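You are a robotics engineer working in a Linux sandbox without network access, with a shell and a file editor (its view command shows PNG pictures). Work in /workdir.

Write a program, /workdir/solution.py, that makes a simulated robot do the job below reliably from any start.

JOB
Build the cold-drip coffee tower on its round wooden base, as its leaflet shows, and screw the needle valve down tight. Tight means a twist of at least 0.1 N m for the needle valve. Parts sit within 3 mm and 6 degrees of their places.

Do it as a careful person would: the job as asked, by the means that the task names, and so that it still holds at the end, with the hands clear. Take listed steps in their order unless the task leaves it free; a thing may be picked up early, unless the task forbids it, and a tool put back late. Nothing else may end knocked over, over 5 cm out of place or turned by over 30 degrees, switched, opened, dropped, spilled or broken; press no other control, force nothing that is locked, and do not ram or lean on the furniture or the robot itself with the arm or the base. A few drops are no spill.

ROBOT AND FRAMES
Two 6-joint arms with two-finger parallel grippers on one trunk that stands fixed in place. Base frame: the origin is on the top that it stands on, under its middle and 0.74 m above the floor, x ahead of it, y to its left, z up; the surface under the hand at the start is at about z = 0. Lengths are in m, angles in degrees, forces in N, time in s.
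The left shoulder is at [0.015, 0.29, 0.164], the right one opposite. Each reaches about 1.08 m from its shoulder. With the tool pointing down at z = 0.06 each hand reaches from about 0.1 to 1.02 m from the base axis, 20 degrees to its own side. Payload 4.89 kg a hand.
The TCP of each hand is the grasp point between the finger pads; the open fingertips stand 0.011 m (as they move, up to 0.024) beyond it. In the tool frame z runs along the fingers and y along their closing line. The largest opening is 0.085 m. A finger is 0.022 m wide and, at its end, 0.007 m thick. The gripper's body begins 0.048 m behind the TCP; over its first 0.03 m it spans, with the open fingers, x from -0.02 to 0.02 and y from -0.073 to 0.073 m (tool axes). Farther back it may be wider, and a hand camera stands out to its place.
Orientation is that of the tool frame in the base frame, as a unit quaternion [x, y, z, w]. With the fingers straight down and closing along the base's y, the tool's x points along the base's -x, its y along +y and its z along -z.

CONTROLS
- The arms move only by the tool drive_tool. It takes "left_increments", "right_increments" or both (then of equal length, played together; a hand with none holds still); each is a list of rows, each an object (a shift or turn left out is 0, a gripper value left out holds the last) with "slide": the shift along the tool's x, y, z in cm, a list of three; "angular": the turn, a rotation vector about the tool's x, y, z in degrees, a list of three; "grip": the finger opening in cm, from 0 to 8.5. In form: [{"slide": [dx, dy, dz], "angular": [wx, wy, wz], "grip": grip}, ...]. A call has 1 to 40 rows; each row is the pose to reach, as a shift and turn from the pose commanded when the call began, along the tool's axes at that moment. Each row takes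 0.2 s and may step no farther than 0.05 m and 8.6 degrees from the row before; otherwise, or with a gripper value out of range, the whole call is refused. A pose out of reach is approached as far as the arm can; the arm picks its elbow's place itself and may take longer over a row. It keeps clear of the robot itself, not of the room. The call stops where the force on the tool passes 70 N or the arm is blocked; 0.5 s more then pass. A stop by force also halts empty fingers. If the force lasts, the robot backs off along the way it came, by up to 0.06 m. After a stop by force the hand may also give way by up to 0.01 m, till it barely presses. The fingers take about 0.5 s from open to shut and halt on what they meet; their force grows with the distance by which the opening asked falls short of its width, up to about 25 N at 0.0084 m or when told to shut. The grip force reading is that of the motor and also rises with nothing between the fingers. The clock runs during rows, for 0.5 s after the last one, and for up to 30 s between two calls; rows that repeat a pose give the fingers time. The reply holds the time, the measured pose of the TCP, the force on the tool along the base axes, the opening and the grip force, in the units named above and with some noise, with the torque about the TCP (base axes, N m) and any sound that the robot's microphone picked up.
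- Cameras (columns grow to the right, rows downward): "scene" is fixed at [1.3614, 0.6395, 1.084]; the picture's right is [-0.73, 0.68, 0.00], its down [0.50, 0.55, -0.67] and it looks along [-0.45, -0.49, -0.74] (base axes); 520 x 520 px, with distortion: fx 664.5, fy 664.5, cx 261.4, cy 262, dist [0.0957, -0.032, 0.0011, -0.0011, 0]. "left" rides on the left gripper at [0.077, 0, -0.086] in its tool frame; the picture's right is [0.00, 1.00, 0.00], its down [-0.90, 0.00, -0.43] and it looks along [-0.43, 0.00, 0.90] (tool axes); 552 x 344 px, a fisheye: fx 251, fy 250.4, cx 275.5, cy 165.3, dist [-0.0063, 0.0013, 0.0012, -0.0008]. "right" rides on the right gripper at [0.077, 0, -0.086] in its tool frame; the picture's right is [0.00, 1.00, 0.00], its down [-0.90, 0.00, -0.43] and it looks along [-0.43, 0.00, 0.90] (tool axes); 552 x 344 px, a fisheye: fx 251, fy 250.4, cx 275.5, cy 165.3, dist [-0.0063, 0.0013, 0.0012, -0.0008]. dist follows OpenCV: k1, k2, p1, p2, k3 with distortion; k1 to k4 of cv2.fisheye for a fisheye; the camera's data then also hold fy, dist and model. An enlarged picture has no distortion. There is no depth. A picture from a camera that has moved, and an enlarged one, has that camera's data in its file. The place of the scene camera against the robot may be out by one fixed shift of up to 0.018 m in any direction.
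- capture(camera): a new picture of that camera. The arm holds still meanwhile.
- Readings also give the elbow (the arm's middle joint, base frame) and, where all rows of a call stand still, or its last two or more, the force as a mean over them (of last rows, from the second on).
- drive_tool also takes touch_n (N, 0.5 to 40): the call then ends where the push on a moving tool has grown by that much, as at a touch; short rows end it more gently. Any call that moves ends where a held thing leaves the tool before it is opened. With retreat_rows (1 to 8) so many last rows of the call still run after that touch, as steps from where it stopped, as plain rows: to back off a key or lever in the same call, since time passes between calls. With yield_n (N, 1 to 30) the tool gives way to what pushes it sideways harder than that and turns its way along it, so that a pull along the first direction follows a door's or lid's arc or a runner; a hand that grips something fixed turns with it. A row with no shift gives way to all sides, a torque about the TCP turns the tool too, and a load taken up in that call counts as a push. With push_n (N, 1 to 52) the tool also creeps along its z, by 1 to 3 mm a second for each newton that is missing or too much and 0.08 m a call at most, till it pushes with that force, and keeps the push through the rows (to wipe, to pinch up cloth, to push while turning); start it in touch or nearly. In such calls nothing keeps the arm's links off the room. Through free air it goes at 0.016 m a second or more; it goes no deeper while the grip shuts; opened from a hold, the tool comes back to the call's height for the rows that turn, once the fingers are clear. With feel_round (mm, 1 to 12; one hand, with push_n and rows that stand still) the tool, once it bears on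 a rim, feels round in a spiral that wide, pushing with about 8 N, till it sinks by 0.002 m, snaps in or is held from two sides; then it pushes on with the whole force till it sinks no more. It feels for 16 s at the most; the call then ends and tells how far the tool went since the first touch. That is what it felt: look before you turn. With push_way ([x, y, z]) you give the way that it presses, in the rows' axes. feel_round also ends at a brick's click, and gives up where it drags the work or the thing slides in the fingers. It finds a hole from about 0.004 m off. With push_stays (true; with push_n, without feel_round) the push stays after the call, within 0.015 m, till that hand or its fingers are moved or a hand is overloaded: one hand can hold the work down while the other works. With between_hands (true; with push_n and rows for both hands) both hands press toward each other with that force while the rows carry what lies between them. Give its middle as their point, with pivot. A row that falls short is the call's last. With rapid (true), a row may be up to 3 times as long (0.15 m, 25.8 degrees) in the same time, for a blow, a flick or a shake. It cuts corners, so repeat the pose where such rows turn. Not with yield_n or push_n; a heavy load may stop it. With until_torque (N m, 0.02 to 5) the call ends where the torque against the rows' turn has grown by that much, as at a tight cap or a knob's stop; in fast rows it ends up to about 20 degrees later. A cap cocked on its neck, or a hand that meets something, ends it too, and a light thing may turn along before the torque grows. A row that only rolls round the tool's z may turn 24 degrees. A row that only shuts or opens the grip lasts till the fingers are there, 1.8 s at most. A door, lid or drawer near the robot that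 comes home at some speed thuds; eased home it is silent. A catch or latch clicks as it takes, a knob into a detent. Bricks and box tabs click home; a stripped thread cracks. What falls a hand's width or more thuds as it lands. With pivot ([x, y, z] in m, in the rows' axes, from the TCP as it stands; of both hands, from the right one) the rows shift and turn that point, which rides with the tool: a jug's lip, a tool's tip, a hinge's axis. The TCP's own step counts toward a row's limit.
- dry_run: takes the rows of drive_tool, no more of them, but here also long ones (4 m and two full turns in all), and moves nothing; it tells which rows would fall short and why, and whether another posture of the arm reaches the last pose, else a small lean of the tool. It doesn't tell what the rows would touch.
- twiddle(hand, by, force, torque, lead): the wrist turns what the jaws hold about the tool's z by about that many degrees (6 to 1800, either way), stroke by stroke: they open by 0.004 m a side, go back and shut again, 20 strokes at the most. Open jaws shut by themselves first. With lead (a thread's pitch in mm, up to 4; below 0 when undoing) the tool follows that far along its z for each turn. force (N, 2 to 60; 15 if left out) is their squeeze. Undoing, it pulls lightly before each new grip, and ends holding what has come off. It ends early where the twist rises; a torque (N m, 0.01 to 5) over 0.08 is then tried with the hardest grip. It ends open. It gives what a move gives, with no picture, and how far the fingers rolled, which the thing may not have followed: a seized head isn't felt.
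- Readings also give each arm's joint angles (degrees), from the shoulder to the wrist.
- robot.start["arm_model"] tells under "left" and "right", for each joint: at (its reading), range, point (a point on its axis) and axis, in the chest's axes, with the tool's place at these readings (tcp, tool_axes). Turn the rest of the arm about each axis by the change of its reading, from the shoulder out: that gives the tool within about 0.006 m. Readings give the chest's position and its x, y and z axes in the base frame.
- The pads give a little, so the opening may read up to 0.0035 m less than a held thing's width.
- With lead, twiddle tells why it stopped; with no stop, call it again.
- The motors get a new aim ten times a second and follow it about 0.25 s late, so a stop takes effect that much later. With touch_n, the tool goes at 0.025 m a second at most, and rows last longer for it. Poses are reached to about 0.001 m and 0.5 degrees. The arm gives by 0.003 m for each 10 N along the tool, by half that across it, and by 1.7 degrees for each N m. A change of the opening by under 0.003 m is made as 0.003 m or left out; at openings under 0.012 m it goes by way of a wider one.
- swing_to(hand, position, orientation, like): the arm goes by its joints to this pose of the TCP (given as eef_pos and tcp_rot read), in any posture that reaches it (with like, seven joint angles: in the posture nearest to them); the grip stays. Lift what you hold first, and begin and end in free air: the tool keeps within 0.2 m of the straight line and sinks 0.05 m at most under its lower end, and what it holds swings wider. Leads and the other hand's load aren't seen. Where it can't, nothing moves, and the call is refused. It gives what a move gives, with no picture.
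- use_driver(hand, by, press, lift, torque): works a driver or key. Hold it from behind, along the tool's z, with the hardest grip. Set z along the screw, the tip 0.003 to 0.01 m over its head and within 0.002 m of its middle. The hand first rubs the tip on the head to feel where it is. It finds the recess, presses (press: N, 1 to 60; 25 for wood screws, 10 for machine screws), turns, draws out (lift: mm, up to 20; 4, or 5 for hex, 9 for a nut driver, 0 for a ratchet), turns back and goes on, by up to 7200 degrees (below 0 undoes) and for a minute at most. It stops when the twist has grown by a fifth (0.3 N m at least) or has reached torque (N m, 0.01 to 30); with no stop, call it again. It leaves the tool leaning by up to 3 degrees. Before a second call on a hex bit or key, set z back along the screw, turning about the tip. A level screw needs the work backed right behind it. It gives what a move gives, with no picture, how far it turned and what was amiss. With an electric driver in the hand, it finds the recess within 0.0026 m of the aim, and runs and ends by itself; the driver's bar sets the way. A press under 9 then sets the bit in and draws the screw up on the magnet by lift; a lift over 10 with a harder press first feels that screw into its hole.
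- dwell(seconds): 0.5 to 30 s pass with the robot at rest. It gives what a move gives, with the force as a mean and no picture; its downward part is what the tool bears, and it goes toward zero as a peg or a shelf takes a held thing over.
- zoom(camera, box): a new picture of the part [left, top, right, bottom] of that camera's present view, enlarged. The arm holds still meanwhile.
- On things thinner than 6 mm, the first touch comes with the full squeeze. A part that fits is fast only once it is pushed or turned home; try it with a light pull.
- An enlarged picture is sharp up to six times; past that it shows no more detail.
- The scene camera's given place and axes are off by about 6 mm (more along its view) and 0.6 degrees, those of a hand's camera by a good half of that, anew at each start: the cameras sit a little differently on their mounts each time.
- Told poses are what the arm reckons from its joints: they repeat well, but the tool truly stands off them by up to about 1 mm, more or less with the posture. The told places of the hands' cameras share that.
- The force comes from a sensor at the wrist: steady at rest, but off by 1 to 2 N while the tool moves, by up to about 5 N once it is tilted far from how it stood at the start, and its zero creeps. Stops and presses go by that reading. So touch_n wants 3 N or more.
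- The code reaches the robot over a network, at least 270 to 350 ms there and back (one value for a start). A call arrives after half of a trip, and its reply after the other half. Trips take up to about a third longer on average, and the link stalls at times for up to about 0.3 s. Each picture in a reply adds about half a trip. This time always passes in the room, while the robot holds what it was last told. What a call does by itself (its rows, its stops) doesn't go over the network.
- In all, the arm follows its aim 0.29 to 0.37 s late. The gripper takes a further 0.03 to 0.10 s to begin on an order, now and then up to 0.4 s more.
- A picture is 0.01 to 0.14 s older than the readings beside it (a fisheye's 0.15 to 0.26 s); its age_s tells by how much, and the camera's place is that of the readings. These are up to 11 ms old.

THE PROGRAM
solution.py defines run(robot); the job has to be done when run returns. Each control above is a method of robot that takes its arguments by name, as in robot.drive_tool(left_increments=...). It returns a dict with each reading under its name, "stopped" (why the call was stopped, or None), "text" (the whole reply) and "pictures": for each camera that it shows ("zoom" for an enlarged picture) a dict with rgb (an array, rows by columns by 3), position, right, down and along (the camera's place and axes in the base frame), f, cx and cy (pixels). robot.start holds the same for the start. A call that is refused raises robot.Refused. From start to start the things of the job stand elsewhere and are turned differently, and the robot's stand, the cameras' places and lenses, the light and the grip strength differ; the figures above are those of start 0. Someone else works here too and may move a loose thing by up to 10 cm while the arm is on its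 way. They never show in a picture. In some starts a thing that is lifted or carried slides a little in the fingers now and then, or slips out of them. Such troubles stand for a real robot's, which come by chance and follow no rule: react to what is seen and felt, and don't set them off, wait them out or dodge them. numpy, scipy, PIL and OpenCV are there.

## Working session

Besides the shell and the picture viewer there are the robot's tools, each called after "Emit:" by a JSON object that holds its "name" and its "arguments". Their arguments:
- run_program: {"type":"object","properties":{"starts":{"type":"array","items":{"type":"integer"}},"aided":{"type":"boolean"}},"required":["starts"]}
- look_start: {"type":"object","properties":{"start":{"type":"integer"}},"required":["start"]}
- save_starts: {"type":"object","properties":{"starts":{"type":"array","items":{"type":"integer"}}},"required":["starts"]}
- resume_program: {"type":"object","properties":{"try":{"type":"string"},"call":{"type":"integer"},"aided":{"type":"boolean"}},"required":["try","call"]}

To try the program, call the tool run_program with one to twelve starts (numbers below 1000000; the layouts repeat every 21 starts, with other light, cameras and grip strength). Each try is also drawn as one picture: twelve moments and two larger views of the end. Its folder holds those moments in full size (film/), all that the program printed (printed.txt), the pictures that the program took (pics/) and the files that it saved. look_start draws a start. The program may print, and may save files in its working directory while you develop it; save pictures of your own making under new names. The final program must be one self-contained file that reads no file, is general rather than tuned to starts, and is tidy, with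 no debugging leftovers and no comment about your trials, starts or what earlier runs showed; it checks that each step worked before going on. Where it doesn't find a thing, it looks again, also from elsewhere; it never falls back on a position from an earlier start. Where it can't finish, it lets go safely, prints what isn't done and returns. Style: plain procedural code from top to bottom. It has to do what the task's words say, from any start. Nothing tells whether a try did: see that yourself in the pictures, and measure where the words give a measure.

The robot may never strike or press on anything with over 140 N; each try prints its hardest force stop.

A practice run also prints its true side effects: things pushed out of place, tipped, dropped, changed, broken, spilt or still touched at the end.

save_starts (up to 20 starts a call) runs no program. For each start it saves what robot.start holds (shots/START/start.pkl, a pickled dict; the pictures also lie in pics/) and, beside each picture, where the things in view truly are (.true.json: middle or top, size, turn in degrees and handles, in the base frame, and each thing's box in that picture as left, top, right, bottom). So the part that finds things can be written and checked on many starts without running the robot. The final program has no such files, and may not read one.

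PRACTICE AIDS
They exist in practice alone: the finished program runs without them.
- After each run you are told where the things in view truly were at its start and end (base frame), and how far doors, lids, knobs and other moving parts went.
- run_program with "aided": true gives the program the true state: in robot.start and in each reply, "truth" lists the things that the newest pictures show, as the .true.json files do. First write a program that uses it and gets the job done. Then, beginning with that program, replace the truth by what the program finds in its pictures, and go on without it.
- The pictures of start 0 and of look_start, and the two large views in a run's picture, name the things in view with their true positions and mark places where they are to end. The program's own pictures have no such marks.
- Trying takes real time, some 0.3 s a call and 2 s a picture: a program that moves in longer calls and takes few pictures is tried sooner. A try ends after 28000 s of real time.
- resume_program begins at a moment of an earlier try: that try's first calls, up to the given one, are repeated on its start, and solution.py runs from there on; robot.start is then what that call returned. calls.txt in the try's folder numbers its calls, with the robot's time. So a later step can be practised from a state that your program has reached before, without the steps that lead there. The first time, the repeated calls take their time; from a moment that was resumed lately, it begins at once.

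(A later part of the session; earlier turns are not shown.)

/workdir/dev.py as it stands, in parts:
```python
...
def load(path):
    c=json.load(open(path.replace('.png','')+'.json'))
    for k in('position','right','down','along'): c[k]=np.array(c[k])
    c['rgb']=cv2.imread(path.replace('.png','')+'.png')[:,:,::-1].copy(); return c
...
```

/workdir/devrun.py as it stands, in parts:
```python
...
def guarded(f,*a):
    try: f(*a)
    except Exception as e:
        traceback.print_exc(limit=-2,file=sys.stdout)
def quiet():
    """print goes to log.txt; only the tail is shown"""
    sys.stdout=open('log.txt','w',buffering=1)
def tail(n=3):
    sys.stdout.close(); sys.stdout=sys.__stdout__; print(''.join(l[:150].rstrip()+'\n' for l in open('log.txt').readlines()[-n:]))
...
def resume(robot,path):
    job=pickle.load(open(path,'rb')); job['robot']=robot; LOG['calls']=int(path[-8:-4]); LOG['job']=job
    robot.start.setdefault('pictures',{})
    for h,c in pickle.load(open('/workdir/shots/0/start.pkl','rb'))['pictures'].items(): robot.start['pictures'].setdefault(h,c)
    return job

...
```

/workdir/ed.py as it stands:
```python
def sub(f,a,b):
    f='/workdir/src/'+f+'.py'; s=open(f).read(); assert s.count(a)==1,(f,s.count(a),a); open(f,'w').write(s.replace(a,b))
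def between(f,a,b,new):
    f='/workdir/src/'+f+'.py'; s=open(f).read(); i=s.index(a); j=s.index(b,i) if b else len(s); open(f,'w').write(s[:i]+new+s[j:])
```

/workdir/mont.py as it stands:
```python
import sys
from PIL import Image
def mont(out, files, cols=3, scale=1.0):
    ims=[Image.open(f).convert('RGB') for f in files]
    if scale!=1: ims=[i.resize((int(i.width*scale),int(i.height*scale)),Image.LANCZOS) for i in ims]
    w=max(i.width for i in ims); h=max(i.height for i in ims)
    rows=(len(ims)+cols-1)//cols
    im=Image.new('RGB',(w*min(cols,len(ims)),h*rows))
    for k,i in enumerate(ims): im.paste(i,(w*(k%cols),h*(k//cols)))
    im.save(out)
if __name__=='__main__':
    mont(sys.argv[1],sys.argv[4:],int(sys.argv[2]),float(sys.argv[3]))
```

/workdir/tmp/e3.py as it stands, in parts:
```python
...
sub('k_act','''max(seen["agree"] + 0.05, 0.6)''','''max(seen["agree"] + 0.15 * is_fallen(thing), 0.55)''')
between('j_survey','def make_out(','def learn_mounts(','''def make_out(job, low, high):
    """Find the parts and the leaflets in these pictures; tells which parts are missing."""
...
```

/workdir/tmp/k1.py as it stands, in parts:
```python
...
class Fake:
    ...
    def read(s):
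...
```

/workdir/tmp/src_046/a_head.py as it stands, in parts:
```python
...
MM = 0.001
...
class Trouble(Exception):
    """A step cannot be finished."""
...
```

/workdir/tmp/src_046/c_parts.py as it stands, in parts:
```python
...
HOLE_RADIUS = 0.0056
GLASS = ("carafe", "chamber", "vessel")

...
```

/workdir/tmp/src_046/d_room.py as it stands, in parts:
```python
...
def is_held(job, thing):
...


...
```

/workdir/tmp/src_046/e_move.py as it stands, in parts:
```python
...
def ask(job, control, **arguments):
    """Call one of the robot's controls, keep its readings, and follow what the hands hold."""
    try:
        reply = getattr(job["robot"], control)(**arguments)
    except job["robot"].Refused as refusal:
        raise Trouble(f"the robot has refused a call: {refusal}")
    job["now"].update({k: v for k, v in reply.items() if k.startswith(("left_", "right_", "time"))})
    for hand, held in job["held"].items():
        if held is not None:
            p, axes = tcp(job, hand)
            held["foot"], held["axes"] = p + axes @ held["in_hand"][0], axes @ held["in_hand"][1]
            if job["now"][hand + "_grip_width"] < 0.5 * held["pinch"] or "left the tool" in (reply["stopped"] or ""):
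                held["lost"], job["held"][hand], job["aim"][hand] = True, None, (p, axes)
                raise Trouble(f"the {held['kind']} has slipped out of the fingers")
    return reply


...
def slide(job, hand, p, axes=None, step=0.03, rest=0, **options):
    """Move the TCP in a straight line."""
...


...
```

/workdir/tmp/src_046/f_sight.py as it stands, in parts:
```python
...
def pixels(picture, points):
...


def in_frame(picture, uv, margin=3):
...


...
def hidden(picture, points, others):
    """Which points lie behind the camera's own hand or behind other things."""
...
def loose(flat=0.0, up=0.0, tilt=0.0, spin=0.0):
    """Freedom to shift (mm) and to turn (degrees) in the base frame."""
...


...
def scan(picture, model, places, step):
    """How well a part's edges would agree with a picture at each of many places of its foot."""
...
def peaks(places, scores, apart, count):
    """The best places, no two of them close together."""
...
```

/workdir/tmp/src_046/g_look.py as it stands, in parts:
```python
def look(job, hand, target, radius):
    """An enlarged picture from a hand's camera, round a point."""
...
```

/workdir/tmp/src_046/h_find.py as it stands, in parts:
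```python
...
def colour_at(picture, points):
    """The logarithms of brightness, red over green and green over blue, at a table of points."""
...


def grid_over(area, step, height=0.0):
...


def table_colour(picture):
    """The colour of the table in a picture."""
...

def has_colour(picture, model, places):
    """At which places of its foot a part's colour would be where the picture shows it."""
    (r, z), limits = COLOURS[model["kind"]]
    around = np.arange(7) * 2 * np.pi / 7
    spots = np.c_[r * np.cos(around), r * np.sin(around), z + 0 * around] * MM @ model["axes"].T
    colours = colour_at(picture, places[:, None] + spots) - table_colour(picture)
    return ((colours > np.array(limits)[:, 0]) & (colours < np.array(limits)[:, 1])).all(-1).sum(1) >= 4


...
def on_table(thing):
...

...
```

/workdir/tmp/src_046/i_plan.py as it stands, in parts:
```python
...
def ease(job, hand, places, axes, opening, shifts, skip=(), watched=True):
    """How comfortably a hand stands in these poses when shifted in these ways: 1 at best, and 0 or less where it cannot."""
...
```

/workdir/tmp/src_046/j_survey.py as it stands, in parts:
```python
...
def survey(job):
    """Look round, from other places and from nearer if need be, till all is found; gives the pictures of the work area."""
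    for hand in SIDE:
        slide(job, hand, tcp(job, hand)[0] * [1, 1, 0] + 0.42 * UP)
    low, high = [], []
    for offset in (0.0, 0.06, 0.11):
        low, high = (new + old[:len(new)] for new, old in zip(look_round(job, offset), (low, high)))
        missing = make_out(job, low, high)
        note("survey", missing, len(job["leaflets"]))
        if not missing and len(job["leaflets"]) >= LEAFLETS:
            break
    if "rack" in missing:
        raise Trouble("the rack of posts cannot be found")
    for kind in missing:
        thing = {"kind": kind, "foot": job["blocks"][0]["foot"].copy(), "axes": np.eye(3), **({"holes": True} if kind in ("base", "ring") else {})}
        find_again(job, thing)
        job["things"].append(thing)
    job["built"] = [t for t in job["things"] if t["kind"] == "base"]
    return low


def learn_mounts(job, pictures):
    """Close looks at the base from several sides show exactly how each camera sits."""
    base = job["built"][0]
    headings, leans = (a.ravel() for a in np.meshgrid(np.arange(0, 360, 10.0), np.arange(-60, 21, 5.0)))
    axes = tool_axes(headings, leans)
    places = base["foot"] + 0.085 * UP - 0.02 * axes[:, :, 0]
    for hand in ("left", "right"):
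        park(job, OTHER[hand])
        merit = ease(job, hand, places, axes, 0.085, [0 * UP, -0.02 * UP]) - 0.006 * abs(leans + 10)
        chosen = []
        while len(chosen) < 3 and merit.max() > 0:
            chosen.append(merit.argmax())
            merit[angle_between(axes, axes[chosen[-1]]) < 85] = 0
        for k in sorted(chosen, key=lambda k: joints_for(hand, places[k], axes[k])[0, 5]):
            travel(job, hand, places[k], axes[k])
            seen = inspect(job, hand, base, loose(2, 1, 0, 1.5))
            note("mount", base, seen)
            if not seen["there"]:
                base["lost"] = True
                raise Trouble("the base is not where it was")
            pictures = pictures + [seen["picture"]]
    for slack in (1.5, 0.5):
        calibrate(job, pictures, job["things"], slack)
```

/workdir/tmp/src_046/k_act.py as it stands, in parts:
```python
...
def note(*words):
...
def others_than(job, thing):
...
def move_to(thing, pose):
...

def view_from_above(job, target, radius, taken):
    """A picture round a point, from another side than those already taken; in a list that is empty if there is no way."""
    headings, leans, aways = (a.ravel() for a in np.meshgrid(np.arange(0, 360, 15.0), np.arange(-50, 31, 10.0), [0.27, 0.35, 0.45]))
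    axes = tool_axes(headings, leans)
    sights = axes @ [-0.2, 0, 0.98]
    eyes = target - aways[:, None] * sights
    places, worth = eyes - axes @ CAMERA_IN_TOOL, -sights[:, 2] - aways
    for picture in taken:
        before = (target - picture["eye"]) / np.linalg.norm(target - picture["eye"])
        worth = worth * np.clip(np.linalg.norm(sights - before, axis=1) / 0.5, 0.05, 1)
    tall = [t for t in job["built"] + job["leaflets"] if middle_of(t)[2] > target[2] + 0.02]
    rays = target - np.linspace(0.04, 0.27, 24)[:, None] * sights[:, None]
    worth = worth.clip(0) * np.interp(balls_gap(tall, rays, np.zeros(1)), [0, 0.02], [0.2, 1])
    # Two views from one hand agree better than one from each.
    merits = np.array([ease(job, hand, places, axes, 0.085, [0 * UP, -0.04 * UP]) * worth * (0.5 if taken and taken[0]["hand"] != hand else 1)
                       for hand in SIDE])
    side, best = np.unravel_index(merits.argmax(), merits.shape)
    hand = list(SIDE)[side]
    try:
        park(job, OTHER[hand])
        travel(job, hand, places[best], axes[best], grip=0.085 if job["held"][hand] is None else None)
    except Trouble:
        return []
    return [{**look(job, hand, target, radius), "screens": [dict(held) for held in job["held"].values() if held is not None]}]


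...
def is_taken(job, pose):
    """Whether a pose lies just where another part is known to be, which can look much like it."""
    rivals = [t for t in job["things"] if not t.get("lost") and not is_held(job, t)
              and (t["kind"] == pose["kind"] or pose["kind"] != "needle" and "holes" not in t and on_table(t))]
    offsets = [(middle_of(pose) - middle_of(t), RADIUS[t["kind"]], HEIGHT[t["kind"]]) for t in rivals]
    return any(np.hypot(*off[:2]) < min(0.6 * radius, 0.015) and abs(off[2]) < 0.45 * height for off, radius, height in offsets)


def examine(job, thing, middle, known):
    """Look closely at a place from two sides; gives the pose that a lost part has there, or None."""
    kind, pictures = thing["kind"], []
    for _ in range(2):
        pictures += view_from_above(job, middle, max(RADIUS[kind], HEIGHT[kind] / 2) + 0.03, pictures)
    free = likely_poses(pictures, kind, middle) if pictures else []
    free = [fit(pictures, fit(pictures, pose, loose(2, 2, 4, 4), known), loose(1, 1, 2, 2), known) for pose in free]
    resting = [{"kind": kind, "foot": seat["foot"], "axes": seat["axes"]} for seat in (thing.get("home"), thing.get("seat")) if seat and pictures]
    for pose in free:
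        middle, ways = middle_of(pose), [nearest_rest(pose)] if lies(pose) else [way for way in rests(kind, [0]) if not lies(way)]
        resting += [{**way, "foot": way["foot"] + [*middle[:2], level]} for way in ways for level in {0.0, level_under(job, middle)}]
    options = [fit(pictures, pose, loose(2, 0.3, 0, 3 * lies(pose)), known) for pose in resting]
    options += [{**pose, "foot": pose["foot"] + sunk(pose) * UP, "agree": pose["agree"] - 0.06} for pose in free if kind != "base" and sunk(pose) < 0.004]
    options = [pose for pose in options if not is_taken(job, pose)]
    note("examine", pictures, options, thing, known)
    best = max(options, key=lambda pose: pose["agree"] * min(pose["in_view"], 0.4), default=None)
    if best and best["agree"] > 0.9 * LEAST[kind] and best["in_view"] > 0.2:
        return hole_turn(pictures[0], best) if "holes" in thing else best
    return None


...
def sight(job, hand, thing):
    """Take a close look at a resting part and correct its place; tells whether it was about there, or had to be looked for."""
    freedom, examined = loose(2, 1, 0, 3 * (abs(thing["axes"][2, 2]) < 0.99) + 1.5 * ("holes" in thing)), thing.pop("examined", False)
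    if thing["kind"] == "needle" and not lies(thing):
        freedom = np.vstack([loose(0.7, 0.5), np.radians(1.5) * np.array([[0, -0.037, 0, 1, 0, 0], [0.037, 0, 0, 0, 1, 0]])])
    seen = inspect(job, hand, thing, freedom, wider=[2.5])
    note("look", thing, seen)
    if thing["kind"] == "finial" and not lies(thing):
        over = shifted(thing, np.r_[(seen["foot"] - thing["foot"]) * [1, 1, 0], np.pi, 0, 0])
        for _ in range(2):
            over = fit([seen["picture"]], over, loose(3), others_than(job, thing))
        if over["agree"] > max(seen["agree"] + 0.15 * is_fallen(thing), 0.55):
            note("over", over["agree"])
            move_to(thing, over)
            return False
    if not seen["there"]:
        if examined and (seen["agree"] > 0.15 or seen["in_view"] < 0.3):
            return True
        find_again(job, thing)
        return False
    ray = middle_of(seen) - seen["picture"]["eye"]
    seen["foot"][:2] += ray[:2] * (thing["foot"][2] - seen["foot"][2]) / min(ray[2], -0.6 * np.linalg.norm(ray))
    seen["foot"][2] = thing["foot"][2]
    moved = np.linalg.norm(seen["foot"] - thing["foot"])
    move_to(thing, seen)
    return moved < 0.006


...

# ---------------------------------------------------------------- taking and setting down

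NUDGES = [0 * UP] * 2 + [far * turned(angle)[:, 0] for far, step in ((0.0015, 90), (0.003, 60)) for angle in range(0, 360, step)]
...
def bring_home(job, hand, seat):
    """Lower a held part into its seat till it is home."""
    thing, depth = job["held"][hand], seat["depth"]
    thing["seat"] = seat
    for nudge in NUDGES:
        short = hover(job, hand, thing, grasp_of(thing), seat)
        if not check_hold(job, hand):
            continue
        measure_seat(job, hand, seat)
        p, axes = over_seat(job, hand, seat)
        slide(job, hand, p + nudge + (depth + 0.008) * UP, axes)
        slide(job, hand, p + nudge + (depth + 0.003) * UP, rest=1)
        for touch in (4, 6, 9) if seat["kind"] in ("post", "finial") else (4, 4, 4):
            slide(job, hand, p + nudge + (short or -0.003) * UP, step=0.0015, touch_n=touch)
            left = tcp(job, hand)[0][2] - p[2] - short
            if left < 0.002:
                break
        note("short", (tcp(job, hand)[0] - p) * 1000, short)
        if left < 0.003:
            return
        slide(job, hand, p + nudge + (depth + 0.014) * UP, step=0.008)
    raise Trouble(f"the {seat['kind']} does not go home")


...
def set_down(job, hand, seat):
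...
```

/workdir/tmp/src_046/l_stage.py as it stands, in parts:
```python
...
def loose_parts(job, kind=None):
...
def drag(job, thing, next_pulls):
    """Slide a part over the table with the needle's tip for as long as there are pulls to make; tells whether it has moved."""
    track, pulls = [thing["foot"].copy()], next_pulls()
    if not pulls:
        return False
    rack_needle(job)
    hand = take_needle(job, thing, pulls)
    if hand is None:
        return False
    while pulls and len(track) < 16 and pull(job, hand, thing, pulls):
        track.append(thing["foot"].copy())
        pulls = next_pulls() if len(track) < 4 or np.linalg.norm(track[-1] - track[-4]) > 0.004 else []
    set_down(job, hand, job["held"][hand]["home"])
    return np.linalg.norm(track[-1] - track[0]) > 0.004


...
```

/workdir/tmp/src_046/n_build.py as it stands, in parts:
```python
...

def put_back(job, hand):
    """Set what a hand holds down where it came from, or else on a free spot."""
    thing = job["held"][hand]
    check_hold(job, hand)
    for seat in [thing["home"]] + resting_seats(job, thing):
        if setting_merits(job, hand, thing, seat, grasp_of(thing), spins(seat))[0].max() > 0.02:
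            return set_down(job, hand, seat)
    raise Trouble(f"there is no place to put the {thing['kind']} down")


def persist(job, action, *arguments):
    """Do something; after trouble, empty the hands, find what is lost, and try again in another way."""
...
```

```bash
cd /workdir && cat > tmp/e1.py <<'E'
import sys; sys.path.insert(0,'/workdir')
from ed import *
sub('k_act','''    rivals = [t for t in job["things"] if not t.get("lost") and not is_held(job, t)
              and (t["kind"] == pose["kind"] or pose["kind"] != "needle" and "holes" not in t and on_table(t))]
''','''    nested = {"needle": PROFILES, "filter": ["chamber"]}.get(pose["kind"], [])
    rivals = [t for t in job["things"] if not t.get("lost") and not is_held(job, t)
              and (t["kind"] == pose["kind"] or "holes" not in t and t["kind"] not in nested)]
''')
sub('k_act','''def examine(job, thing, middle, known):''','''def shows_colour(job, picture, pose, others):
    """Whether a picture has a part's colour where it should; by its edges alone, a cover is much like the rim that it sits on."""
    if pose["kind"] not in COVERS:
        return True
    spots = pose["foot"] + colour_spots(pose, 24)
    shown = in_frame(picture, pixels(picture, spots)) & ~hidden(picture, spots, others)
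    return is_coloured(pose["kind"], colour_at(picture, spots[None])[0] - job["table"][picture["hand"]])[shown].sum() >= 0.7 * shown.sum()


def examine(job, thing, middle, known):''')
sub('k_act','''    options = [pose for pose in options if not is_taken(job, pose)]
''','''    options = [pose for pose in options if not is_taken(job, pose) and any(shows_colour(job, picture, pose, known) for picture in pictures)]
''')
sub('k_act','''    if not seen["there"]:
        move_to(thing, seen)
        thing["lost"] = True''','''    if not (seen["there"] and shows_colour(job, seen["picture"], thing, [])):
        move_to(thing, seen)
        thing["lost"] = True''')
sub('k_act','''    move_to(thing, seen)
    thing["in_hand"] = axes.T''','''    if not slid:
        # A part may sink in the fingers, but it does not rise.
        seen["foot"][2] = min(seen["foot"][2], thing["foot"][2])
    move_to(thing, seen)
    thing["in_hand"] = axes.T''')
sub('k_act','''# ---------------------------------------------------------------- taking and setting down
''','''def find_socket(job, hand, socket):
    """Look at the rack from aside and correct the place of the needle's hole, in case the rack has been pushed."""
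    places = grid_over(socket["foot"][:2] + [[-0.035], [0.035]], MM, socket["foot"][2]).reshape(-1, 3)
    others = [t for t in job["things"] if not t.get("lost") and not is_held(job, t)]
    for picture in view_from_above(job, socket["foot"], 0.05, [], hand):
        fits = [fit([picture], {**socket, "foot": places[k]}, loose(1), others) for k in peaks(places, scan(picture, socket, places, MM), 0.01, 5)]
        best = max(fits, key=lambda f: f["agree"] * f["in_view"], default=None)
        note("socket", socket, {**(best or socket), "agree": best["agree"] if best else 0, "in_view": best["in_view"] if best else 0, "picture": picture})
        if best and best["agree"] * best["in_view"] > LEAST["socket"]:
            job["blocks"][0]["foot"] = job["blocks"][0]["foot"] + best["foot"] - socket["foot"]
            move_to(socket, best)


# ---------------------------------------------------------------- taking and setting down
''')
sub('k_act','''def view_from_above(job, target, radius, taken):
    """A picture round a point, from another side than those already taken; in a list that is empty if there is no way."""''',
'''def view_from_above(job, target, radius, taken, rather=None):
    """A picture round a point, from another side than those already taken; in a list that is empty if there is no way."""''')
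sub('k_act','''    merits = np.array([ease(job, hand, places, axes, 0.085, [0 * UP, -0.04 * UP]) * worth * (0.5 if taken and taken[0]["hand"] != hand else 1)
                       for hand in SIDE])''','''    rather = taken[0]["hand"] if taken else rather
    merits = np.array([ease(job, hand, places, axes, 0.085, [0 * UP, -0.04 * UP]) * worth * (1 if rather in (None, hand) else 0.5) for hand in SIDE])''')
sub('k_act','''    for nudge in NUDGES:
        short = hover''','''    for number, nudge in enumerate(NUDGES):
        short = hover''')
sub('k_act','''        if left < 0.003:
            return
        slide(job, hand, p + nudge + (depth + 0.014) * UP, step=0.008)
''','''        if left < (0.003 if seat["on"] else 0.006):
            return
        slide(job, hand, p + nudge + (depth + 0.014) * UP, step=0.008)
        if number < 2 and seat["on"] and seat["on"][0]["kind"] == "socket":
            find_socket(job, hand, seat["on"][0])
''')
sub('h_find','''def has_colour(picture, model, places):
    """At which places of its foot a part's colour would be where the picture shows it."""
    (r, z), limits = COLOURS[model["kind"]]
    around = np.arange(7) * 2 * np.pi / 7
    spots = np.c_[r * np.cos(around), r * np.sin(around), z + 0 * around] * MM @ model["axes"].T
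    colours = colour_at(picture, places[:, None] + spots) - table_colour(picture)
    return ((colours > np.array(limits)[:, 0]) & (colours < np.array(limits)[:, 1])).all(-1).sum(1) >= 4
''','''def colour_spots(model, count):
    """So many points where a part's colour shows, from its foot."""
    (r, z), around = COLOURS[model["kind"]][0], np.arange(count) * 2 * np.pi / count
    return np.c_[r * np.cos(around), r * np.sin(around), z + 0 * around] * MM @ model["axes"].T


def is_coloured(kind, colours):
    """Which of these colours, taken against the table's, such a part can have."""
    low, high = np.array(COLOURS[kind][1]).T
    return ((colours > low) & (colours < high)).all(-1)


def has_colour(picture, model, places):
    """At which places of its foot a part's colour would be where the picture shows it."""
    return is_coloured(model["kind"], colour_at(picture, places[:, None] + colour_spots(model, 7)) - table_colour(picture)).sum(1) >= 4
''')
sub('c_parts','''GLASS = ("carafe", "chamber", "vessel")''','''GLASS, COVERS = ("carafe", "chamber", "vessel"), ("funnel", "sieve", "lid")''')
sub('j_survey','''    if "rack" in missing:''','''    job["table"] = {hand: np.median([table_colour(picture) for picture in low if picture["hand"] == hand], 0) for hand in SIDE}
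    if "rack" in missing:''')
sub('l_stage','''    set_down(job, hand, job["held"][hand]["home"])
    return np''','''    put_back(job, hand)
    return np''')
E
./py tmp/e1.py && grep -n "def ease" -A32 src/d_room.py src/i_plan.py | cut -c1-190 | head -60; grep -n "def hand_balls" -A14 src/d_room.py | cut -c1-190; cat mk.py
```

```text
src/i_plan.py:41:def ease(job, hand, places, axes, opening, shifts, skip=(), watched=True):
src/i_plan.py-42-    """How comfortably a hand stands in these poses when shifted in these ways: 1 at best, and 0 or less where it cannot."""
src/i_plan.py-43-    shape, places, axes = places.shape[:-1], places.reshape(-1, 3), axes.reshape(-1, 3, 3)
src/i_plan.py-44-    merit, balls = np.where(axes[:, 2, 2] < -0.15, 1.0, -1.0), gripper_balls(opening)
src/i_plan.py-45-    for shift in shifts:
src/i_plan.py-46-        merit[np.isnan(joints_for(hand, places + shift, axes)).any(1)] = -1
src/i_plan.py-47-    for shift in shifts:
src/i_plan.py-48-        alive = np.flatnonzero(merit > 0)
src/i_plan.py-49-        if len(alive):
src/i_plan.py-50-            q = joints_for(hand, places[alive] + shift, axes[alive])
src/i_plan.py-51-            arm, near, table = clearances(job, hand, q, balls, skip)
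src/i_plan.py-52-            joints = np.min([q[:, 2] - 12, (q[:, 4] - 13) / 2, (167 - q[:, 4]) / 2, (174 - abs(q[:, 5])) / 0.8], 0)
src/i_plan.py-53-            merit[alive] = np.min([merit[alive], (arm - 0.004) / 0.02, (near - 0.0007) / 0.005, (table - 0.0007) / 0.001, joints / 16], 0)
src/i_plan.py-54-    for failed_hand, p, failed_axes in job["shunned"]:
src/i_plan.py-55-        merit[(failed_hand == hand) & (np.linalg.norm((places - p)[:, :2], axis=1) < 0.04) & (angle_between(axes, failed_axes) < 20)] *= 0.6
src/i_plan.py-56-    steep = np.degrees(np.arccos(axes[:, 2] @ CAMERA_IN_TOOL / np.linalg.norm(CAMERA_IN_TOOL)))
src/i_plan.py-57-    return (merit * np.interp(steep * watched, [45, 80, 130], [1, 0.55, 0.1])).reshape(shape)
src/i_plan.py-58-
src/i_plan.py-59-
src/i_plan.py-60-def lift_for(thing):
src/i_plan.py-61-    """How far to lift a part straight up before it may go anywhere."""
src/i_plan.py-62-    if thing["foot"][2] < 0.003 or is_fallen(thing):
src/i_plan.py-63-        return 0.05 if lies(thing) and thing["kind"] in GLASS else 0.035
src/i_plan.py-64-    return max(0.055, thing["seat"]["depth"] + 0.014 if "seat" in thing and thing["foot"][2] > 0.05 else 0)
src/i_plan.py-65-
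src/i_plan.py-66-
src/i_plan.py-67-def taking_merits(job, hand, thing, pose, gap, wanted=slice(None)):
src/i_plan.py-68-    """By grasp and turn: how well a hand can take a part that rests in this pose, or put it down so."""
src/i_plan.py-69-    places, axes = poses_round(pose, [g[wanted] for g in grasps_for(thing["kind"])], spins(pose))
src/i_plan.py-70-    merits = np.full((len(LEANS), places.shape[1]), -1.0)
src/i_plan.py-71-    merits[wanted] = ease(job, hand, places, axes, GRIPS[thing["kind"]][0] * MM + gap, np.outer([0, 1, 0.5], lift_for(pose) * UP), [thing])
src/i_plan.py-72-    return merits * (1 - 0.15 * (gap < max(GAPS)))
src/i_plan.py-73-
110:def hand_balls(job, hand, opening=None):
111-    """Balls round the hand and what it holds."""
112-    balls = gripper_balls(job["now"][hand + "_grip_width"] if opening is None else opening)
113-    held = job["held"][hand]
114-    return balls if held is None else np.vstack([balls, held_balls(held["kind"], *held["in_hand"])])
115-
116-
117-def posture(job, hand):
118-    return np.delete(np.array(job["now"][hand + "_joint angles"], float), 2)
119-
120-
121-def between(a, b, step=2.0):
122-    """Postures along the straight way from one to another."""
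123-    count = int(np.max(abs(b - a) * [1.5, 1.5, 1, 0.6, 0.6, 0.25]) / step) + 2
124-    return a + (b - a) * np.linspace(0, 1, count)[:, None]
"""concatenate src into solution.py (dev hooks stripped)"""
import glob,re,sys
s=''.join(open(f).read() for f in sorted(glob.glob('/workdir/src/[a-y]_*.py')))
s=s.replace('def note(*words):\n    pass\n\n\n','')
s=re.sub(r'(?m)^ +note\(.*\n','',s)
s=re.sub(r'\n{4,}','\n\n\n',s)
s=re.sub(r'(?<!\n)\n\n(# -{20})',r'\n\n\n\1',s)
open(sys.argv[1] if len(sys.argv)>1 else '/workdir/solution.py','w').write(s)
compile(s,'s','exec'); print(s.count('\n'),'lines')
```

```bash
cd /workdir && cat > tmp/c2.py <<'E'
import sys,glob; sys.path.insert(0,'/workdir')
from devvis import *
np.set_printoptions(precision=2,suppress=True,linewidth=200)
T=[]
for d in sorted(glob.glob('/workdir/runs/0[34]*_*')):
    try: low=pickle.load(open(d+'/low.pkl','rb'))
    except Exception: continue
    T+=[np.median([table_colour(p) for p in low if p['hand']==h],0) for h in SIDE]
T=np.array(T); print(len(T)); print(np.percentile(T,[0,5,50,95,100],axis=0))
out=pickle.load(open('/workdir/tmp/c1.pkl','rb'))
for k in out:
    if k[0] in COVERS:
        C=np.array([l[5] for l in out[k] if l[4]>3]); print(k,len(C),np.percentile(C,[0,5,50,95,100],axis=0).T.ravel())
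E
./py tmp/c2.py
```

```text
92
[[ 4.92 -0.03 -0.06]
 [ 4.94 -0.02 -0.02]
 [ 5.1   0.02  0.02]
 [ 5.24  0.05  0.07]
 [ 5.3   0.09  0.1 ]]
('sieve', 'look') 128 [-0.14  0.05  0.34  0.45  0.51 -0.02 -0.02 -0.01 -0.01  0.16 -0.03 -0.02 -0.02 -0.01  0.23]
('funnel', 'look') 80 [ 0.25  0.31  0.38  0.5   0.57 -0.04 -0.04 -0.01  0.01  0.03 -0.07 -0.06  0.01  0.03  0.06]
('funnel', 'done') 22 [ 0.32  0.33  0.39  0.47  0.49 -0.04 -0.04 -0.01  0.    0.   -0.07 -0.03  0.01  0.02  0.03]
('sieve', 'done') 18 [-0.05 -0.01  0.28  0.4   0.44 -0.02 -0.02 -0.02 -0.    0.02 -0.03 -0.03 -0.02  0.01  0.05]
('lid', 'look') 64 [ 0.    0.16  0.25  0.33  0.37 -0.02  0.    0.13  0.16  0.17 -0.    0.16  0.19  0.27  0.28]
('lid', 'done') 14 [0.14 0.15 0.21 0.31 0.34 0.05 0.09 0.14 0.17 0.17 0.12 0.17 0.23 0.26 0.26]
('sieve', 'examine') 5 [-0.46 -0.34  0.25  0.39  0.4  -0.02 -0.02 -0.01  0.19  0.24 -0.02 -0.02 -0.01  0.4   0.5 ]
('lid', 'examine') 2 [0.19 0.19 0.23 0.26 0.26 0.11 0.11 0.12 0.12 0.12 0.18 0.18 0.2  0.22 0.22]
('funnel', 'examine') 5 [ 0.21  0.23  0.34  0.42  0.44 -0.04 -0.03 -0.    0.02  0.03 -0.01 -0.01  0.02  0.05  0.05]
```

```bash
cd /workdir && cat > tmp/e2.py <<'E'
import sys; sys.path.insert(0,'/workdir')
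from ed import *
sub('k_act','''    return is_coloured(pose["kind"], colour_at(picture, spots[None])[0] - job["table"][picture["hand"]])[shown].sum() >= 0.7 * shown.sum()
''','''    margins = colour_margins(pose["kind"], colour_at(picture, spots[None])[0] - job["table"][picture["hand"]])
    return (margins[shown, 1:] > -0.03).all(1).sum() >= 0.75 * shown.sum()
''')
sub('k_act','''"""Whether a picture has a part's colour where it should;''','''"""Whether a picture has a part's hue where it should;''')
sub('h_find','''def is_coloured(kind, colours):
    """Which of these colours, taken against the table's, such a part can have."""
    low, high = np.array(COLOURS[kind][1]).T
    return ((colours > low) & (colours < high)).all(-1)
''','''def colour_margins(kind, colours):
    """How far these colours, taken against the table's, lie within the limits for such a part."""
    low, high = np.array(COLOURS[kind][1]).T
    return np.minimum(colours - low, high - colours)
''')
sub('h_find','''    return is_coloured(model["kind"], colour_at(picture, places[:, None] + colour_spots(model, 7)) - table_colour(picture)).sum(1) >= 4
''','''    colours = colour_at(picture, places[:, None] + colour_spots(model, 7)) - table_colour(picture)
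    return (colour_margins(model["kind"], colours) > 0).all(-1).sum(1) >= 4
''')
E
./py tmp/e2.py; cat > tmp/c3.py <<'E'
import sys,glob; sys.path.insert(0,'/workdir')
from devvis import *
n=0
for d in sorted(glob.glob('/workdir/runs/04[4-7]_*')):
    try: low=pickle.load(open(d+'/low.pkl','rb'))
    except Exception: continue
    job={'table':{h:np.median([table_colour(p) for p in low if p['hand']==h],0) for h in SIDE}}
    for f in sorted(glob.glob(d+'/fit*.pkl')):
        D=pickle.load(open(f,'rb'))
        if D['tag'] in('done','look'): t=D['fit']; P=[D['picture']]
        elif D['tag']=='examine' and D['options']: t=D['options'][0]; P=D['pictures']
        else: continue
        if t['kind'] not in COVERS: continue
        n+=1
        if not any(shows_colour(job,p,t,D['others']) for p in P): print(f[14:],D['tag'],t['kind'],t.get('agree'))
print(n)
E
./py tmp/c3.py
cat > stub_r.py <<'E'
import sys; sys.path.insert(0,'/workdir')
from devrun import *
def go(robot):
    job=resume(robot,'/workdir/runs/047_start57/job0215.pkl')
def run(robot):
    quiet(); guarded(go,robot); tail(3)
E
ls runs/047_start57/job02*; ls runs/047_start48/job0[23]*; sed -n 280,300p runs/047_start48/log.txt | cut -c1-150
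```

```text
047_start48/fit105.pkl examine sieve 0.44634954673371113
047_start48/fit106.pkl look sieve None
047_start48/fit109.pkl done sieve None
340
runs/047_start57/job0200.pkl
runs/047_start57/job0214.pkl
runs/047_start57/job0216.pkl
runs/047_start48/job0212.pkl
runs/047_start48/job0230.pkl
runs/047_start48/job0245.pkl
runs/047_start48/job0261.pkl
runs/047_start48/job0268.pkl
runs/047_start48/job0276.pkl
runs/047_start48/job0291.pkl
runs/047_start48/job0306.pkl
runs/047_start48/job0319.pkl
runs/047_start48/job0333.pkl
runs/047_start48/job0351.pkl
runs/047_start48/job0359.pkl
runs/047_start48/job0368.pkl
runs/047_start48/job0377.pkl
runs/047_start48/job0386.pkl
runs/047_start48/job0396.pkl
  094 look sieve agree 0.60 view 0.81 d=[0.9 0.7 0.2] rot=[0.0 0.0 0.0] at [896.9 31.0 0.2]
plan pull sieve right [0.9] [180.0] [0.0] [-10.6 10.6]
   @call 396 t 998.5
  095 hold needle agree 0.68 view 0.93 d=[-0.1 0.1 0.1] rot=[-0.0 0.0 -0.0] at [884.3 43.5 33.9]
  096 look sieve agree 0.64 view 0.95 d=[0.1 -0.1 0.2] rot=[0.0 0.0 0.0] at [896.9 30.9 0.2]
      401 drive r touch_n z=116.8 F=[0.2 0.0 -0.4] M=[0.02 0.01 0.04] w=21.6 g=43 
      402 drive r touch_n z=116.9 F=[0.7 0.2 -1.0] M=[-0.02 0.03 0.02] w=21.6 g=43 
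  097 look sieve agree 0.61 view 0.72 d=[0.6 1.3 -0.2] rot=[0.0 0.0 0.0] at [886.7 43.0 -0.2]
  098 hold needle agree 0.66 view 0.93 d=[-0.3 -1.2 -0.3] rot=[-0.2 0.0 0.0] at [737.9 -193.7 39.1]
  099 seat socket agree 0.00 view 0.00 d=[0.0 0.0 0.0] rot=[0.0 0.0 0.0] at [738.7 -192.5 22.5]
      411 drive r touch_n z=126.1 F=[-0.5 0.5 0.1] M=[-0.11 0.11 0.01] w=21.6 g=43 stopped in row 9 (right hand): touch
      412 drive r touch_n z=126.1 F=[-0.7 0.2 0.3] M=[-0.12 0.16 0.01] w=21.6 g=43 stopped in row 3 (right hand): touch
      413 drive r touch_n z=126.0 F=[0.0 0.1 0.6] M=[-0.06 0.16 -0.01] w=21.6 g=43 stopped in row 3 (right hand): touch
  short [-0.7 0.0 14.9] 0
  100 hold needle agree 0.66 view 0.93 d=[0.2 0.3 0.0] rot=[0.0 -0.1 0.0] at [739.0 -192.4 39.4]
  101 seat socket agree 0.84 view 0.83 d=[-2.4 0.2 -0.8] rot=[0.0 0.0 0.0] at [736.3 -192.4 21.7]
      420 drive r touch_n z=110.9 F=[-0.3 0.0 0.7] M=[-0.06 -0.01 0.03] w=21.6 g=42 stopped in row 18 (right hand): touch
  short [0.6 0.1 -0.2] 0
      421 drive r  z=110.8 F=[0.2 0.1 0.3] M=[-0.01 0.03 0.01] w=28.4 g=0 
  102 look needle agree 0.62 view 0.88 d=[0.2 0.1 0.1] rot=[-0.3 -3.0 -0.0] at [736.5 -192.3 5.9]
plan take sieve merit=0.912 hand=left number=11 turn=110 width=0.012 opening=0.026 lean=-25 style=0
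```

```bash
cd /workdir && cat > solution.py <<'E'
import sys; sys.path.insert(0,'/workdir')
from devrun import *
def go(robot):
    job=resume(robot,'/workdir/runs/047_start57/job0216.pkl'); job['table']={h:np.array([5.1,0.02,0.02]) for h in SIDE}
    needle=loose_parts(job,'needle')[0]; socket=needle['home']['on'][0]
    d=np.array([0.009,-0.008,0])
    socket['foot']=socket['foot']+d; needle['home']['foot']=needle['home']['foot']+d; job['blocks'][0]['foot']=job['blocks'][0]['foot']+d
    persist(job,rack_needle); print('socket',socket['foot'],LOG['calls'])
def run(robot):
    quiet(); guarded(go,robot); tail(30)
E
```

```text
(no output)
```

Emit:
{"name": "resume_program", "arguments": {"try": "047_start57", "call": 216, "aided": true}}

```text
start 57: the program ran to its end; ended at 1407 s after 569 calls; force stops 0; side effects: none; picture: runs/048_start57/film.png
truly, at the start (base frame, m): tower base middle [0.794, 0.226, 0.01], turned -100.0 degrees; tower post middle [0.783, 0.057, 0.07], turned 90.0 degrees; tower post middle [0.737, -0.069, 0.07], turned 90.0 degrees; tower post middle [0.737, -0.027, 0.07], turned 90.0 degrees; tower post middle [0.737, 0.015, 0.07], turned 90.0 degrees; tower post middle [0.737, 0.057, 0.07], turned 90.0 degrees; tower post middle [0.737, 0.099, 0.07], turned 90.0 degrees; brass finial middle [0.825, -0.024, 0.013], turned -68.0 degrees; brass finial middle [0.739, -0.163, 0.013], turned -170.0 degrees; brass finial middle [0.953, 0.086, 0.013], turned -20.0 degrees; tower ring middle [0.96, 0.5, 0.01], turned -168.0 degrees; tower ring middle [0.784, 0.538, 0.01], turned 89.0 degrees; small carafe middle [0.792, 0.4, 0.036], turned 111.0 degrees; drip funnel middle [0.901, 0.359, 0.009], turned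 102.0 degrees; amber coffee chamber middle [1.019, 0.257, 0.033], turned 166.0 degrees; stemmed filter middle [1.018, 0.124, 0.027], turned 166.0 degrees
truly, at the end (base frame, m): tower base middle [0.793, 0.23, 0.01], turned -101.0 degrees; tower post middle [0.783, 0.057, 0.07], turned 90.0 degrees; tower post middle [0.737, -0.069, 0.07], turned 90.0 degrees; tower post middle [0.737, -0.027, 0.07], turned 90.0 degrees; tower post middle [0.737, 0.015, 0.07], turned 90.0 degrees; tower post middle [0.737, 0.057, 0.07], turned 90.0 degrees; tower post middle [0.737, 0.099, 0.07], turned 90.0 degrees; brass finial middle [0.825, -0.107, 0.013], turned -50.0 degrees; brass finial middle [0.739, -0.163, 0.013], turned -170.0 degrees; brass finial middle [0.743, 0.333, 0.009], turned -29.0 degrees; tower ring middle [0.96, 0.5, 0.01], turned -168.0 degrees; tower ring middle [0.784, 0.538, 0.01], turned 89.0 degrees; small carafe middle [0.792, 0.4, 0.036], turned 111.0 degrees; drip funnel middle [0.901, 0.359, 0.009], turned 102.0 degrees; amber coffee chamber middle [1.019, 0.257, 0.033], turned 166.0 degrees; stemmed filter middle [1.018, 0.124, 0.027], turned 166.0 degrees
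      754 drive l touch_n z=128.0 F=[-1.3 0.2 -0.6] M=[-0.12 -0.17 0.17] w=21.6 g=27 stopped in row 3 (left hand): touch
  short [-3.1 -0.1 15.4] 0
  129 hold needle agree 0.79 view 0.95 d=[-0.4 0.4 0.4] rot=[0.1 0.0 0.0] at [790.2 89.4 39.5]
  130 seat socket agree 0.10 view 1.00 d=[-1.6 1.5 -0.5] rot=[0.0 0.0 0.0] at [788.8 90.8 22.0]
      761 drive l touch_n z=127.7 F=[-1.2 0.1 -0.5] M=[-0.10 -0.08 0.12] w=21.6 g=27 stopped in row 9 (left hand): touch
      762 drive l touch_n z=127.7 F=[-0.7 0.1 -0.4] M=[-0.05 -0.09 0.10] w=21.6 g=27 stopped in row 3 (left hand): touch
      763 drive l touch_n z=127.7 F=[-0.5 0.0 -0.3] M=[-0.05 -0.09 0.12] w=21.6 g=27 stopped in row 3 (left hand): touch
  short [-0.7 -2.5 15.2] 0
  131 hold needle agree 0.78 view 0.97 d=[0.3 -0.2 0.3] rot=[-0.2 0.1 -0.1] at [789.3 89.4 39.7]
  132 seat socket agree 0.11 view 1.00 d=[-1.6 1.5 -0.5] rot=[0.0 0.0 0.0] at [788.8 90.8 22.0]
      770 drive l touch_n z=127.8 F=[-1.2 0.2 -0.4] M=[-0.07 -0.14 0.16] w=21.6 g=27 stopped in row 9 (left hand): touch
      771 drive l touch_n z=127.8 F=[-1.0 0.2 -0.1] M=[-0.06 -0.11 0.15] w=21.6 g=27 stopped in row 3 (left hand): touch
      772 drive l touch_n z=127.8 F=[-0.8 -0.3 -0.4] M=[-0.06 -0.10 0.13] w=21.6 g=26 stopped in row 3 (left hand): touch
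  short [2.6 -2.7 15.2] 0
Trying again, because the needle does not go home.
  133 hold needle agree 0.79 view 0.96 d=[-0.5 -0.1 0.2] rot=[0.1 0.1 -0.1] at [791.0 87.6 40.0]
  134 hold needle agree 0.78 view 0.96 d=[-0.0 -0.1 0.1] rot=[0.0 0.0 -0.0] at [790.4 89.7 39.8]
  135 seat socket agree 0.10 view 1.00 d=[-1.7 1.3 -0.4] rot=[0.0 0.0 0.0] at [788.7 90.6 22.1]
      780 drive l touch_n z=127.6 F=[-1.5 0.1 -0.3] M=[-0.07 -0.18 0.20] w=21.6 g=27 stopped in row 8 (left hand): touch
      781 drive l touch_n z=127.6 F=[-1.5 0.6 -0.2] M=[-0.07 -0.18 0.19] w=21.6 g=26 stopped in row 3 (left hand): touch
      782 drive l touch_n z=127.6 F=[-1.4 0.1 -0.3] M=[-0.08 -0.19 0.19] w=21.6 g=26 stopped in row 3 (left hand): touch
  short [-0.3 -0.2 15.0] 0
Traceback (most recent call last):
  File "/workdir/src/k_act.py", line 314, in bring_home
    if not check_hold(job, hand):
           ~~~~~~~~~~^^^^^^^^^^^
  File "/workdir/src/k_act.py", line 180, in check_hold
    if "holes" in thing:
       ^^^^^^^^^^^^^^^^
TypeError: argument of type 'NoneType' is not iterable
```

```bash
cd /workdir; grep -nE "socket|Trying|slip|TRUTH" runs/048_start57/log.txt | cut -c1-150 | head -30; tail -22 runs/048_start57/log.txt | cut -c1-170
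```

```text
8:  004 seat socket agree 0.05 view 1.00 d=[-3.5 2.1 0.1] rot=[0.0 0.0 0.0] at [786.9 91.4 22.6]
13:  005 socket socket agree 0.51 view 0.65 d=[-9.5 8.0 0.0] rot=[0.0 0.0 0.0] at [780.9 97.3 22.5]
15:  007 seat socket agree 0.06 view 1.00 d=[-3.3 1.9 0.1] rot=[0.0 0.0 0.0] at [787.1 91.2 22.6]
21:  009 seat socket agree 0.06 view 1.00 d=[-3.5 1.8 0.1] rot=[0.0 0.0 0.0] at [787.0 91.0 22.6]
27:  011 seat socket agree 0.05 view 1.00 d=[-3.2 2.3 -0.1] rot=[0.0 0.0 0.0] at [787.2 91.5 22.4]
33:  013 seat socket agree 0.06 view 1.00 d=[-3.4 2.2 0.0] rot=[0.0 0.0 0.0] at [787.0 91.5 22.5]
39:  015 seat socket agree 0.05 view 1.00 d=[-3.4 2.5 -0.0] rot=[0.0 0.0 0.0] at [787.0 91.7 22.5]
45:  017 seat socket agree 0.05 view 1.00 d=[-3.5 2.3 0.0] rot=[0.0 0.0 0.0] at [786.9 91.5 22.5]
51:  019 seat socket agree 0.01 view 1.00 d=[-0.1 -0.1 0.1] rot=[0.0 0.0 0.0] at [790.3 89.1 22.6]
57:  021 seat socket agree 0.05 view 1.00 d=[-3.4 2.1 0.1] rot=[0.0 0.0 0.0] at [787.0 91.3 22.6]
63:  023 seat socket agree 0.05 view 1.00 d=[-3.2 2.1 -0.0] rot=[0.0 0.0 0.0] at [787.2 91.4 22.5]
69:  025 seat socket agree 0.05 view 1.00 d=[-3.4 2.3 -0.1] rot=[0.0 0.0 0.0] at [787.1 91.5 22.4]
74:Trying again, because the needle does not go home.
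77:  028 seat socket agree 0.08 view 1.00 d=[-2.8 1.8 -0.4] rot=[0.0 0.0 0.0] at [787.6 91.1 22.1]
82:  029 socket socket agree 0.31 view 1.00 d=[-31.4 32.0 0.0] rot=[0.0 0.0 0.0] at [759.0 121.3 22.5]
84:  031 seat socket agree 0.07 view 1.00 d=[-2.7 1.8 -0.4] rot=[0.0 0.0 0.0] at [787.7 91.0 22.1]
89:  032 socket socket agree 0.31 view 1.00 d=[-30.4 32.1 0.0] rot=[0.0 0.0 0.0] at [760.0 121.3 22.5]
91:  034 seat socket agree 0.09 view 1.00 d=[-2.7 1.9 -0.4] rot=[0.0 0.0 0.0] at [787.8 91.1 22.1]
97:  036 seat socket agree 0.07 view 1.00 d=[-2.4 2.1 -0.4] rot=[0.0 0.0 0.0] at [788.0 91.3 22.1]
103:  038 seat socket agree 0.09 view 1.00 d=[-2.8 1.9 -0.4] rot=[0.0 0.0 0.0] at [787.6 91.1 22.1]
109:  040 seat socket agree 0.08 view 1.00 d=[-2.7 2.0 -0.4] rot=[0.0 0.0 0.0] at [787.7 91.3 22.1]
115:  042 seat socket agree 0.09 view 1.00 d=[-3.0 1.4 -0.2] rot=[0.0 0.0 0.0] at [787.5 90.7 22.3]
121:  044 seat socket agree 0.08 view 1.00 d=[-2.5 1.9 -0.4] rot=[0.0 0.0 0.0] at [787.9 91.1 22.1]
127:  046 seat socket agree 0.09 view 1.00 d=[-2.7 1.8 -0.3] rot=[0.0 0.0 0.0] at [787.8 91.0 22.2]
133:  048 seat socket agree 0.07 view 1.00 d=[-2.5 1.9 -0.4] rot=[0.0 0.0 0.0] at [787.9 91.1 22.1]
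139:  050 seat socket agree 0.08 view 1.00 d=[-2.7 1.6 -0.3] rot=[0.0 0.0 0.0] at [787.7 90.8 22.2]
145:  052 seat socket agree 0.07 view 1.00 d=[-2.4 1.8 -0.4] rot=[0.0 0.0 0.0] at [788.0 91.1 22.1]
150:Trying again, because the needle does not go home.
153:  055 seat socket agree 0.06 view 1.00 d=[-2.8 2.8 -0.2] rot=[0.0 0.0 0.0] at [787.6 92.1 22.3]
158:  056 socket socket agree 0.31 view 1.00 d=[-31.3 32.4 0.0] rot=[0.0 0.0 0.0] at [759.1 121.7 22.5]
  131 hold needle agree 0.78 view 0.97 d=[0.3 -0.2 0.3] rot=[-0.2 0.1 -0.1] at [789.3 89.4 39.7]
  132 seat socket agree 0.11 view 1.00 d=[-1.6 1.5 -0.5] rot=[0.0 0.0 0.0] at [788.8 90.8 22.0]
      770 drive l touch_n z=127.8 F=[-1.2 0.2 -0.4] M=[-0.07 -0.14 0.16] w=21.6 g=27 stopped in row 9 (left hand): touch
      771 drive l touch_n z=127.8 F=[-1.0 0.2 -0.1] M=[-0.06 -0.11 0.15] w=21.6 g=27 stopped in row 3 (left hand): touch
      772 drive l touch_n z=127.8 F=[-0.8 -0.3 -0.4] M=[-0.06 -0.10 0.13] w=21.6 g=26 stopped in row 3 (left hand): touch
  short [2.6 -2.7 15.2] 0
Trying again, because the needle does not go home.
  133 hold needle agree 0.79 view 0.96 d=[-0.5 -0.1 0.2] rot=[0.1 0.1 -0.1] at [791.0 87.6 40.0]
  134 hold needle agree 0.78 view 0.96 d=[-0.0 -0.1 0.1] rot=[0.0 0.0 -0.0] at [790.4 89.7 39.8]
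  135 seat socket agree 0.10 view 1.00 d=[-1.7 1.3 -0.4] rot=[0.0 0.0 0.0] at [788.7 90.6 22.1]
      780 drive l touch_n z=127.6 F=[-1.5 0.1 -0.3] M=[-0.07 -0.18 0.20] w=21.6 g=27 stopped in row 8 (left hand): touch
      781 drive l touch_n z=127.6 F=[-1.5 0.6 -0.2] M=[-0.07 -0.18 0.19] w=21.6 g=26 stopped in row 3 (left hand): touch
      782 drive l touch_n z=127.6 F=[-1.4 0.1 -0.3] M=[-0.08 -0.19 0.19] w=21.6 g=26 stopped in row 3 (left hand): touch
  short [-0.3 -0.2 15.0] 0
Traceback (most recent call last):
  File "/workdir/src/k_act.py", line 314, in bring_home
    if not check_hold(job, hand):
           ~~~~~~~~~~^^^^^^^^^^^
  File "/workdir/src/k_act.py", line 180, in check_hold
    if "holes" in thing:
       ^^^^^^^^^^^^^^^^
TypeError: argument of type 'NoneType' is not iterable
```

```bash
cd /workdir && python3 mont.py tmp/m.png 3 0.75 runs/048_start57/ov005.jpg runs/048_start57/ov029.jpg runs/048_start57/ov004.jpg; tail -8 runs/048_start57/calls.txt | cut -c1-250; grep -c "socket socket" runs/048_start57/log.txt
```

```text
778 1394.4 s drive_tool
779 1395.7 s drive_tool
780 1398.2 s drive_tool
781 1399.7 s drive_tool
782 1401.2 s drive_tool
783 1402.7 s drive_tool
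784 1404.7 s drive_tool
785 1407.1 s drive_tool
9
```

View /workdir/tmp/m.png

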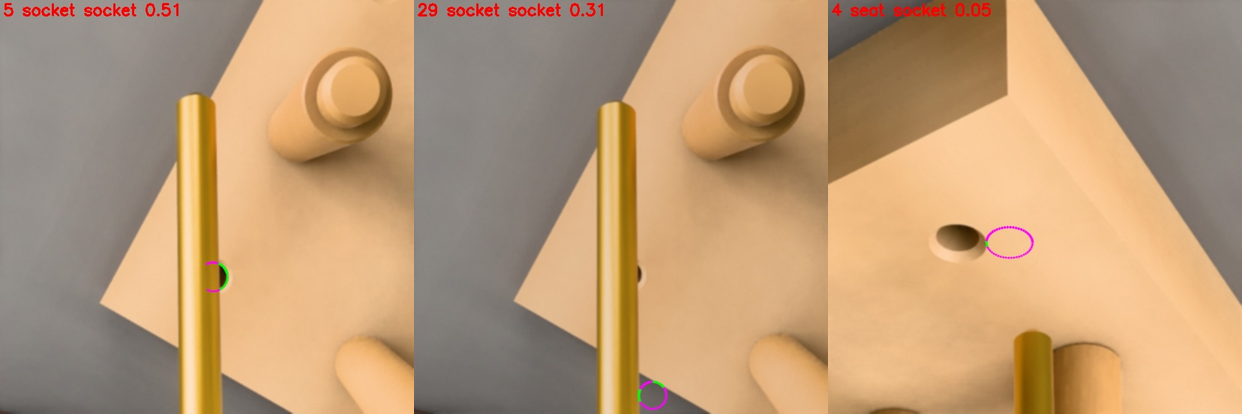

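```bash
cd /workdir && cat src/a_head.py; grep -n "except\|suppress" src/*.py; cat > tmp/e3.py <<'E'
import sys; sys.path.insert(0,'/workdir')
from ed import *
s=open('src/k_act.py').read()
a=s.index('def find_socket'); b=s.index('# ---------------------------------------------------------------- taking and setting down')
s=s[:a]+'''def find_socket(job, hand, socket, from_here):
    """Look for the needle's hole round its place, since the rack may have been pushed."""
    places = grid_over(socket["foot"][:2] + [[-0.035], [0.035]], MM, socket["foot"][2]).reshape(-1, 3)
    for picture in [look(job, hand, socket["foot"], 0.05)] if from_here else view_from_above(job, socket["foot"], 0.05, [], hand):
        guesses = [socket] + [{**socket, "foot": places[k]} for k in peaks(places, scan(picture, socket, places, MM), 0.01, 5)]
        seen = max((fit([picture], guess, loose(1), others_than(job, job["blocks"][0])) for guess in guesses), key=lambda f: f["agree"] * f["in_view"])
        note("socket", socket, {**seen, "picture": picture})
        if min(seen["agree"], seen["in_view"]) > 0.5:
            job["blocks"][0]["foot"] = job["blocks"][0]["foot"] + seen["foot"] - socket["foot"]
            move_to(socket, seen)


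'''+s[b:]
open('src/k_act.py','w').write(s)
sub('k_act','find_socket(job, hand, seat["on"][0])','find_socket(job, hand, seat["on"][0], from_here=number == 0)')
sub('k_act','''    except Trouble:
        return []
    return [{**look''','''    except Slip:
        raise
    except Trouble:
        return []
    return [{**look''')
sub('e_move','''raise Trouble(f"the {held['kind']} has slipped''','''raise Slip(f"the {held['kind']} has slipped''')
E
./py tmp/e3.py
```

```text
"""Build the cold-drip coffee tower in the order of its leaflet and screw the needle valve tight.

The hands' cameras find the parts by fitting their outlines. Every grasp and every way is checked against a model of the arms
and of the table. Parts that no hand can take where they stand are first carried nearer, or slid nearer with the needle's tip.
Each part is looked at before it is taken, in the fingers, and in its seat. Lengths are in m unless said otherwise.
"""
import contextlib

import cv2
import numpy as np
from scipy import ndimage
from scipy.optimize import least_squares
from scipy.sparse.csgraph import dijkstra
from scipy.spatial.transform import Rotation

MM = 0.001
UP = np.array([0.0, 0.0, 1.0])
SIDE = {"left": 1.0, "right": -1.0}
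OTHER = {"left": "right", "right": "left"}


class Trouble(Exception):
    """A step cannot be finished."""


class Missing(Exception):
    """A part is nowhere to be seen."""

src/e_move.py:8:    except job["robot"].Refused as refusal:
src/k_act.py:51:    except Trouble:
src/n_build.py:30:        except Trouble as trouble:
src/n_build.py:72:            with contextlib.suppress(Trouble):
src/n_build.py:75:        with contextlib.suppress(Trouble):
src/o_run.py:8:    except Trouble:
src/o_run.py:24:    except (Trouble, Missing) as trouble:
src/o_run.py:30:        except (Trouble, Missing) as trouble:
```

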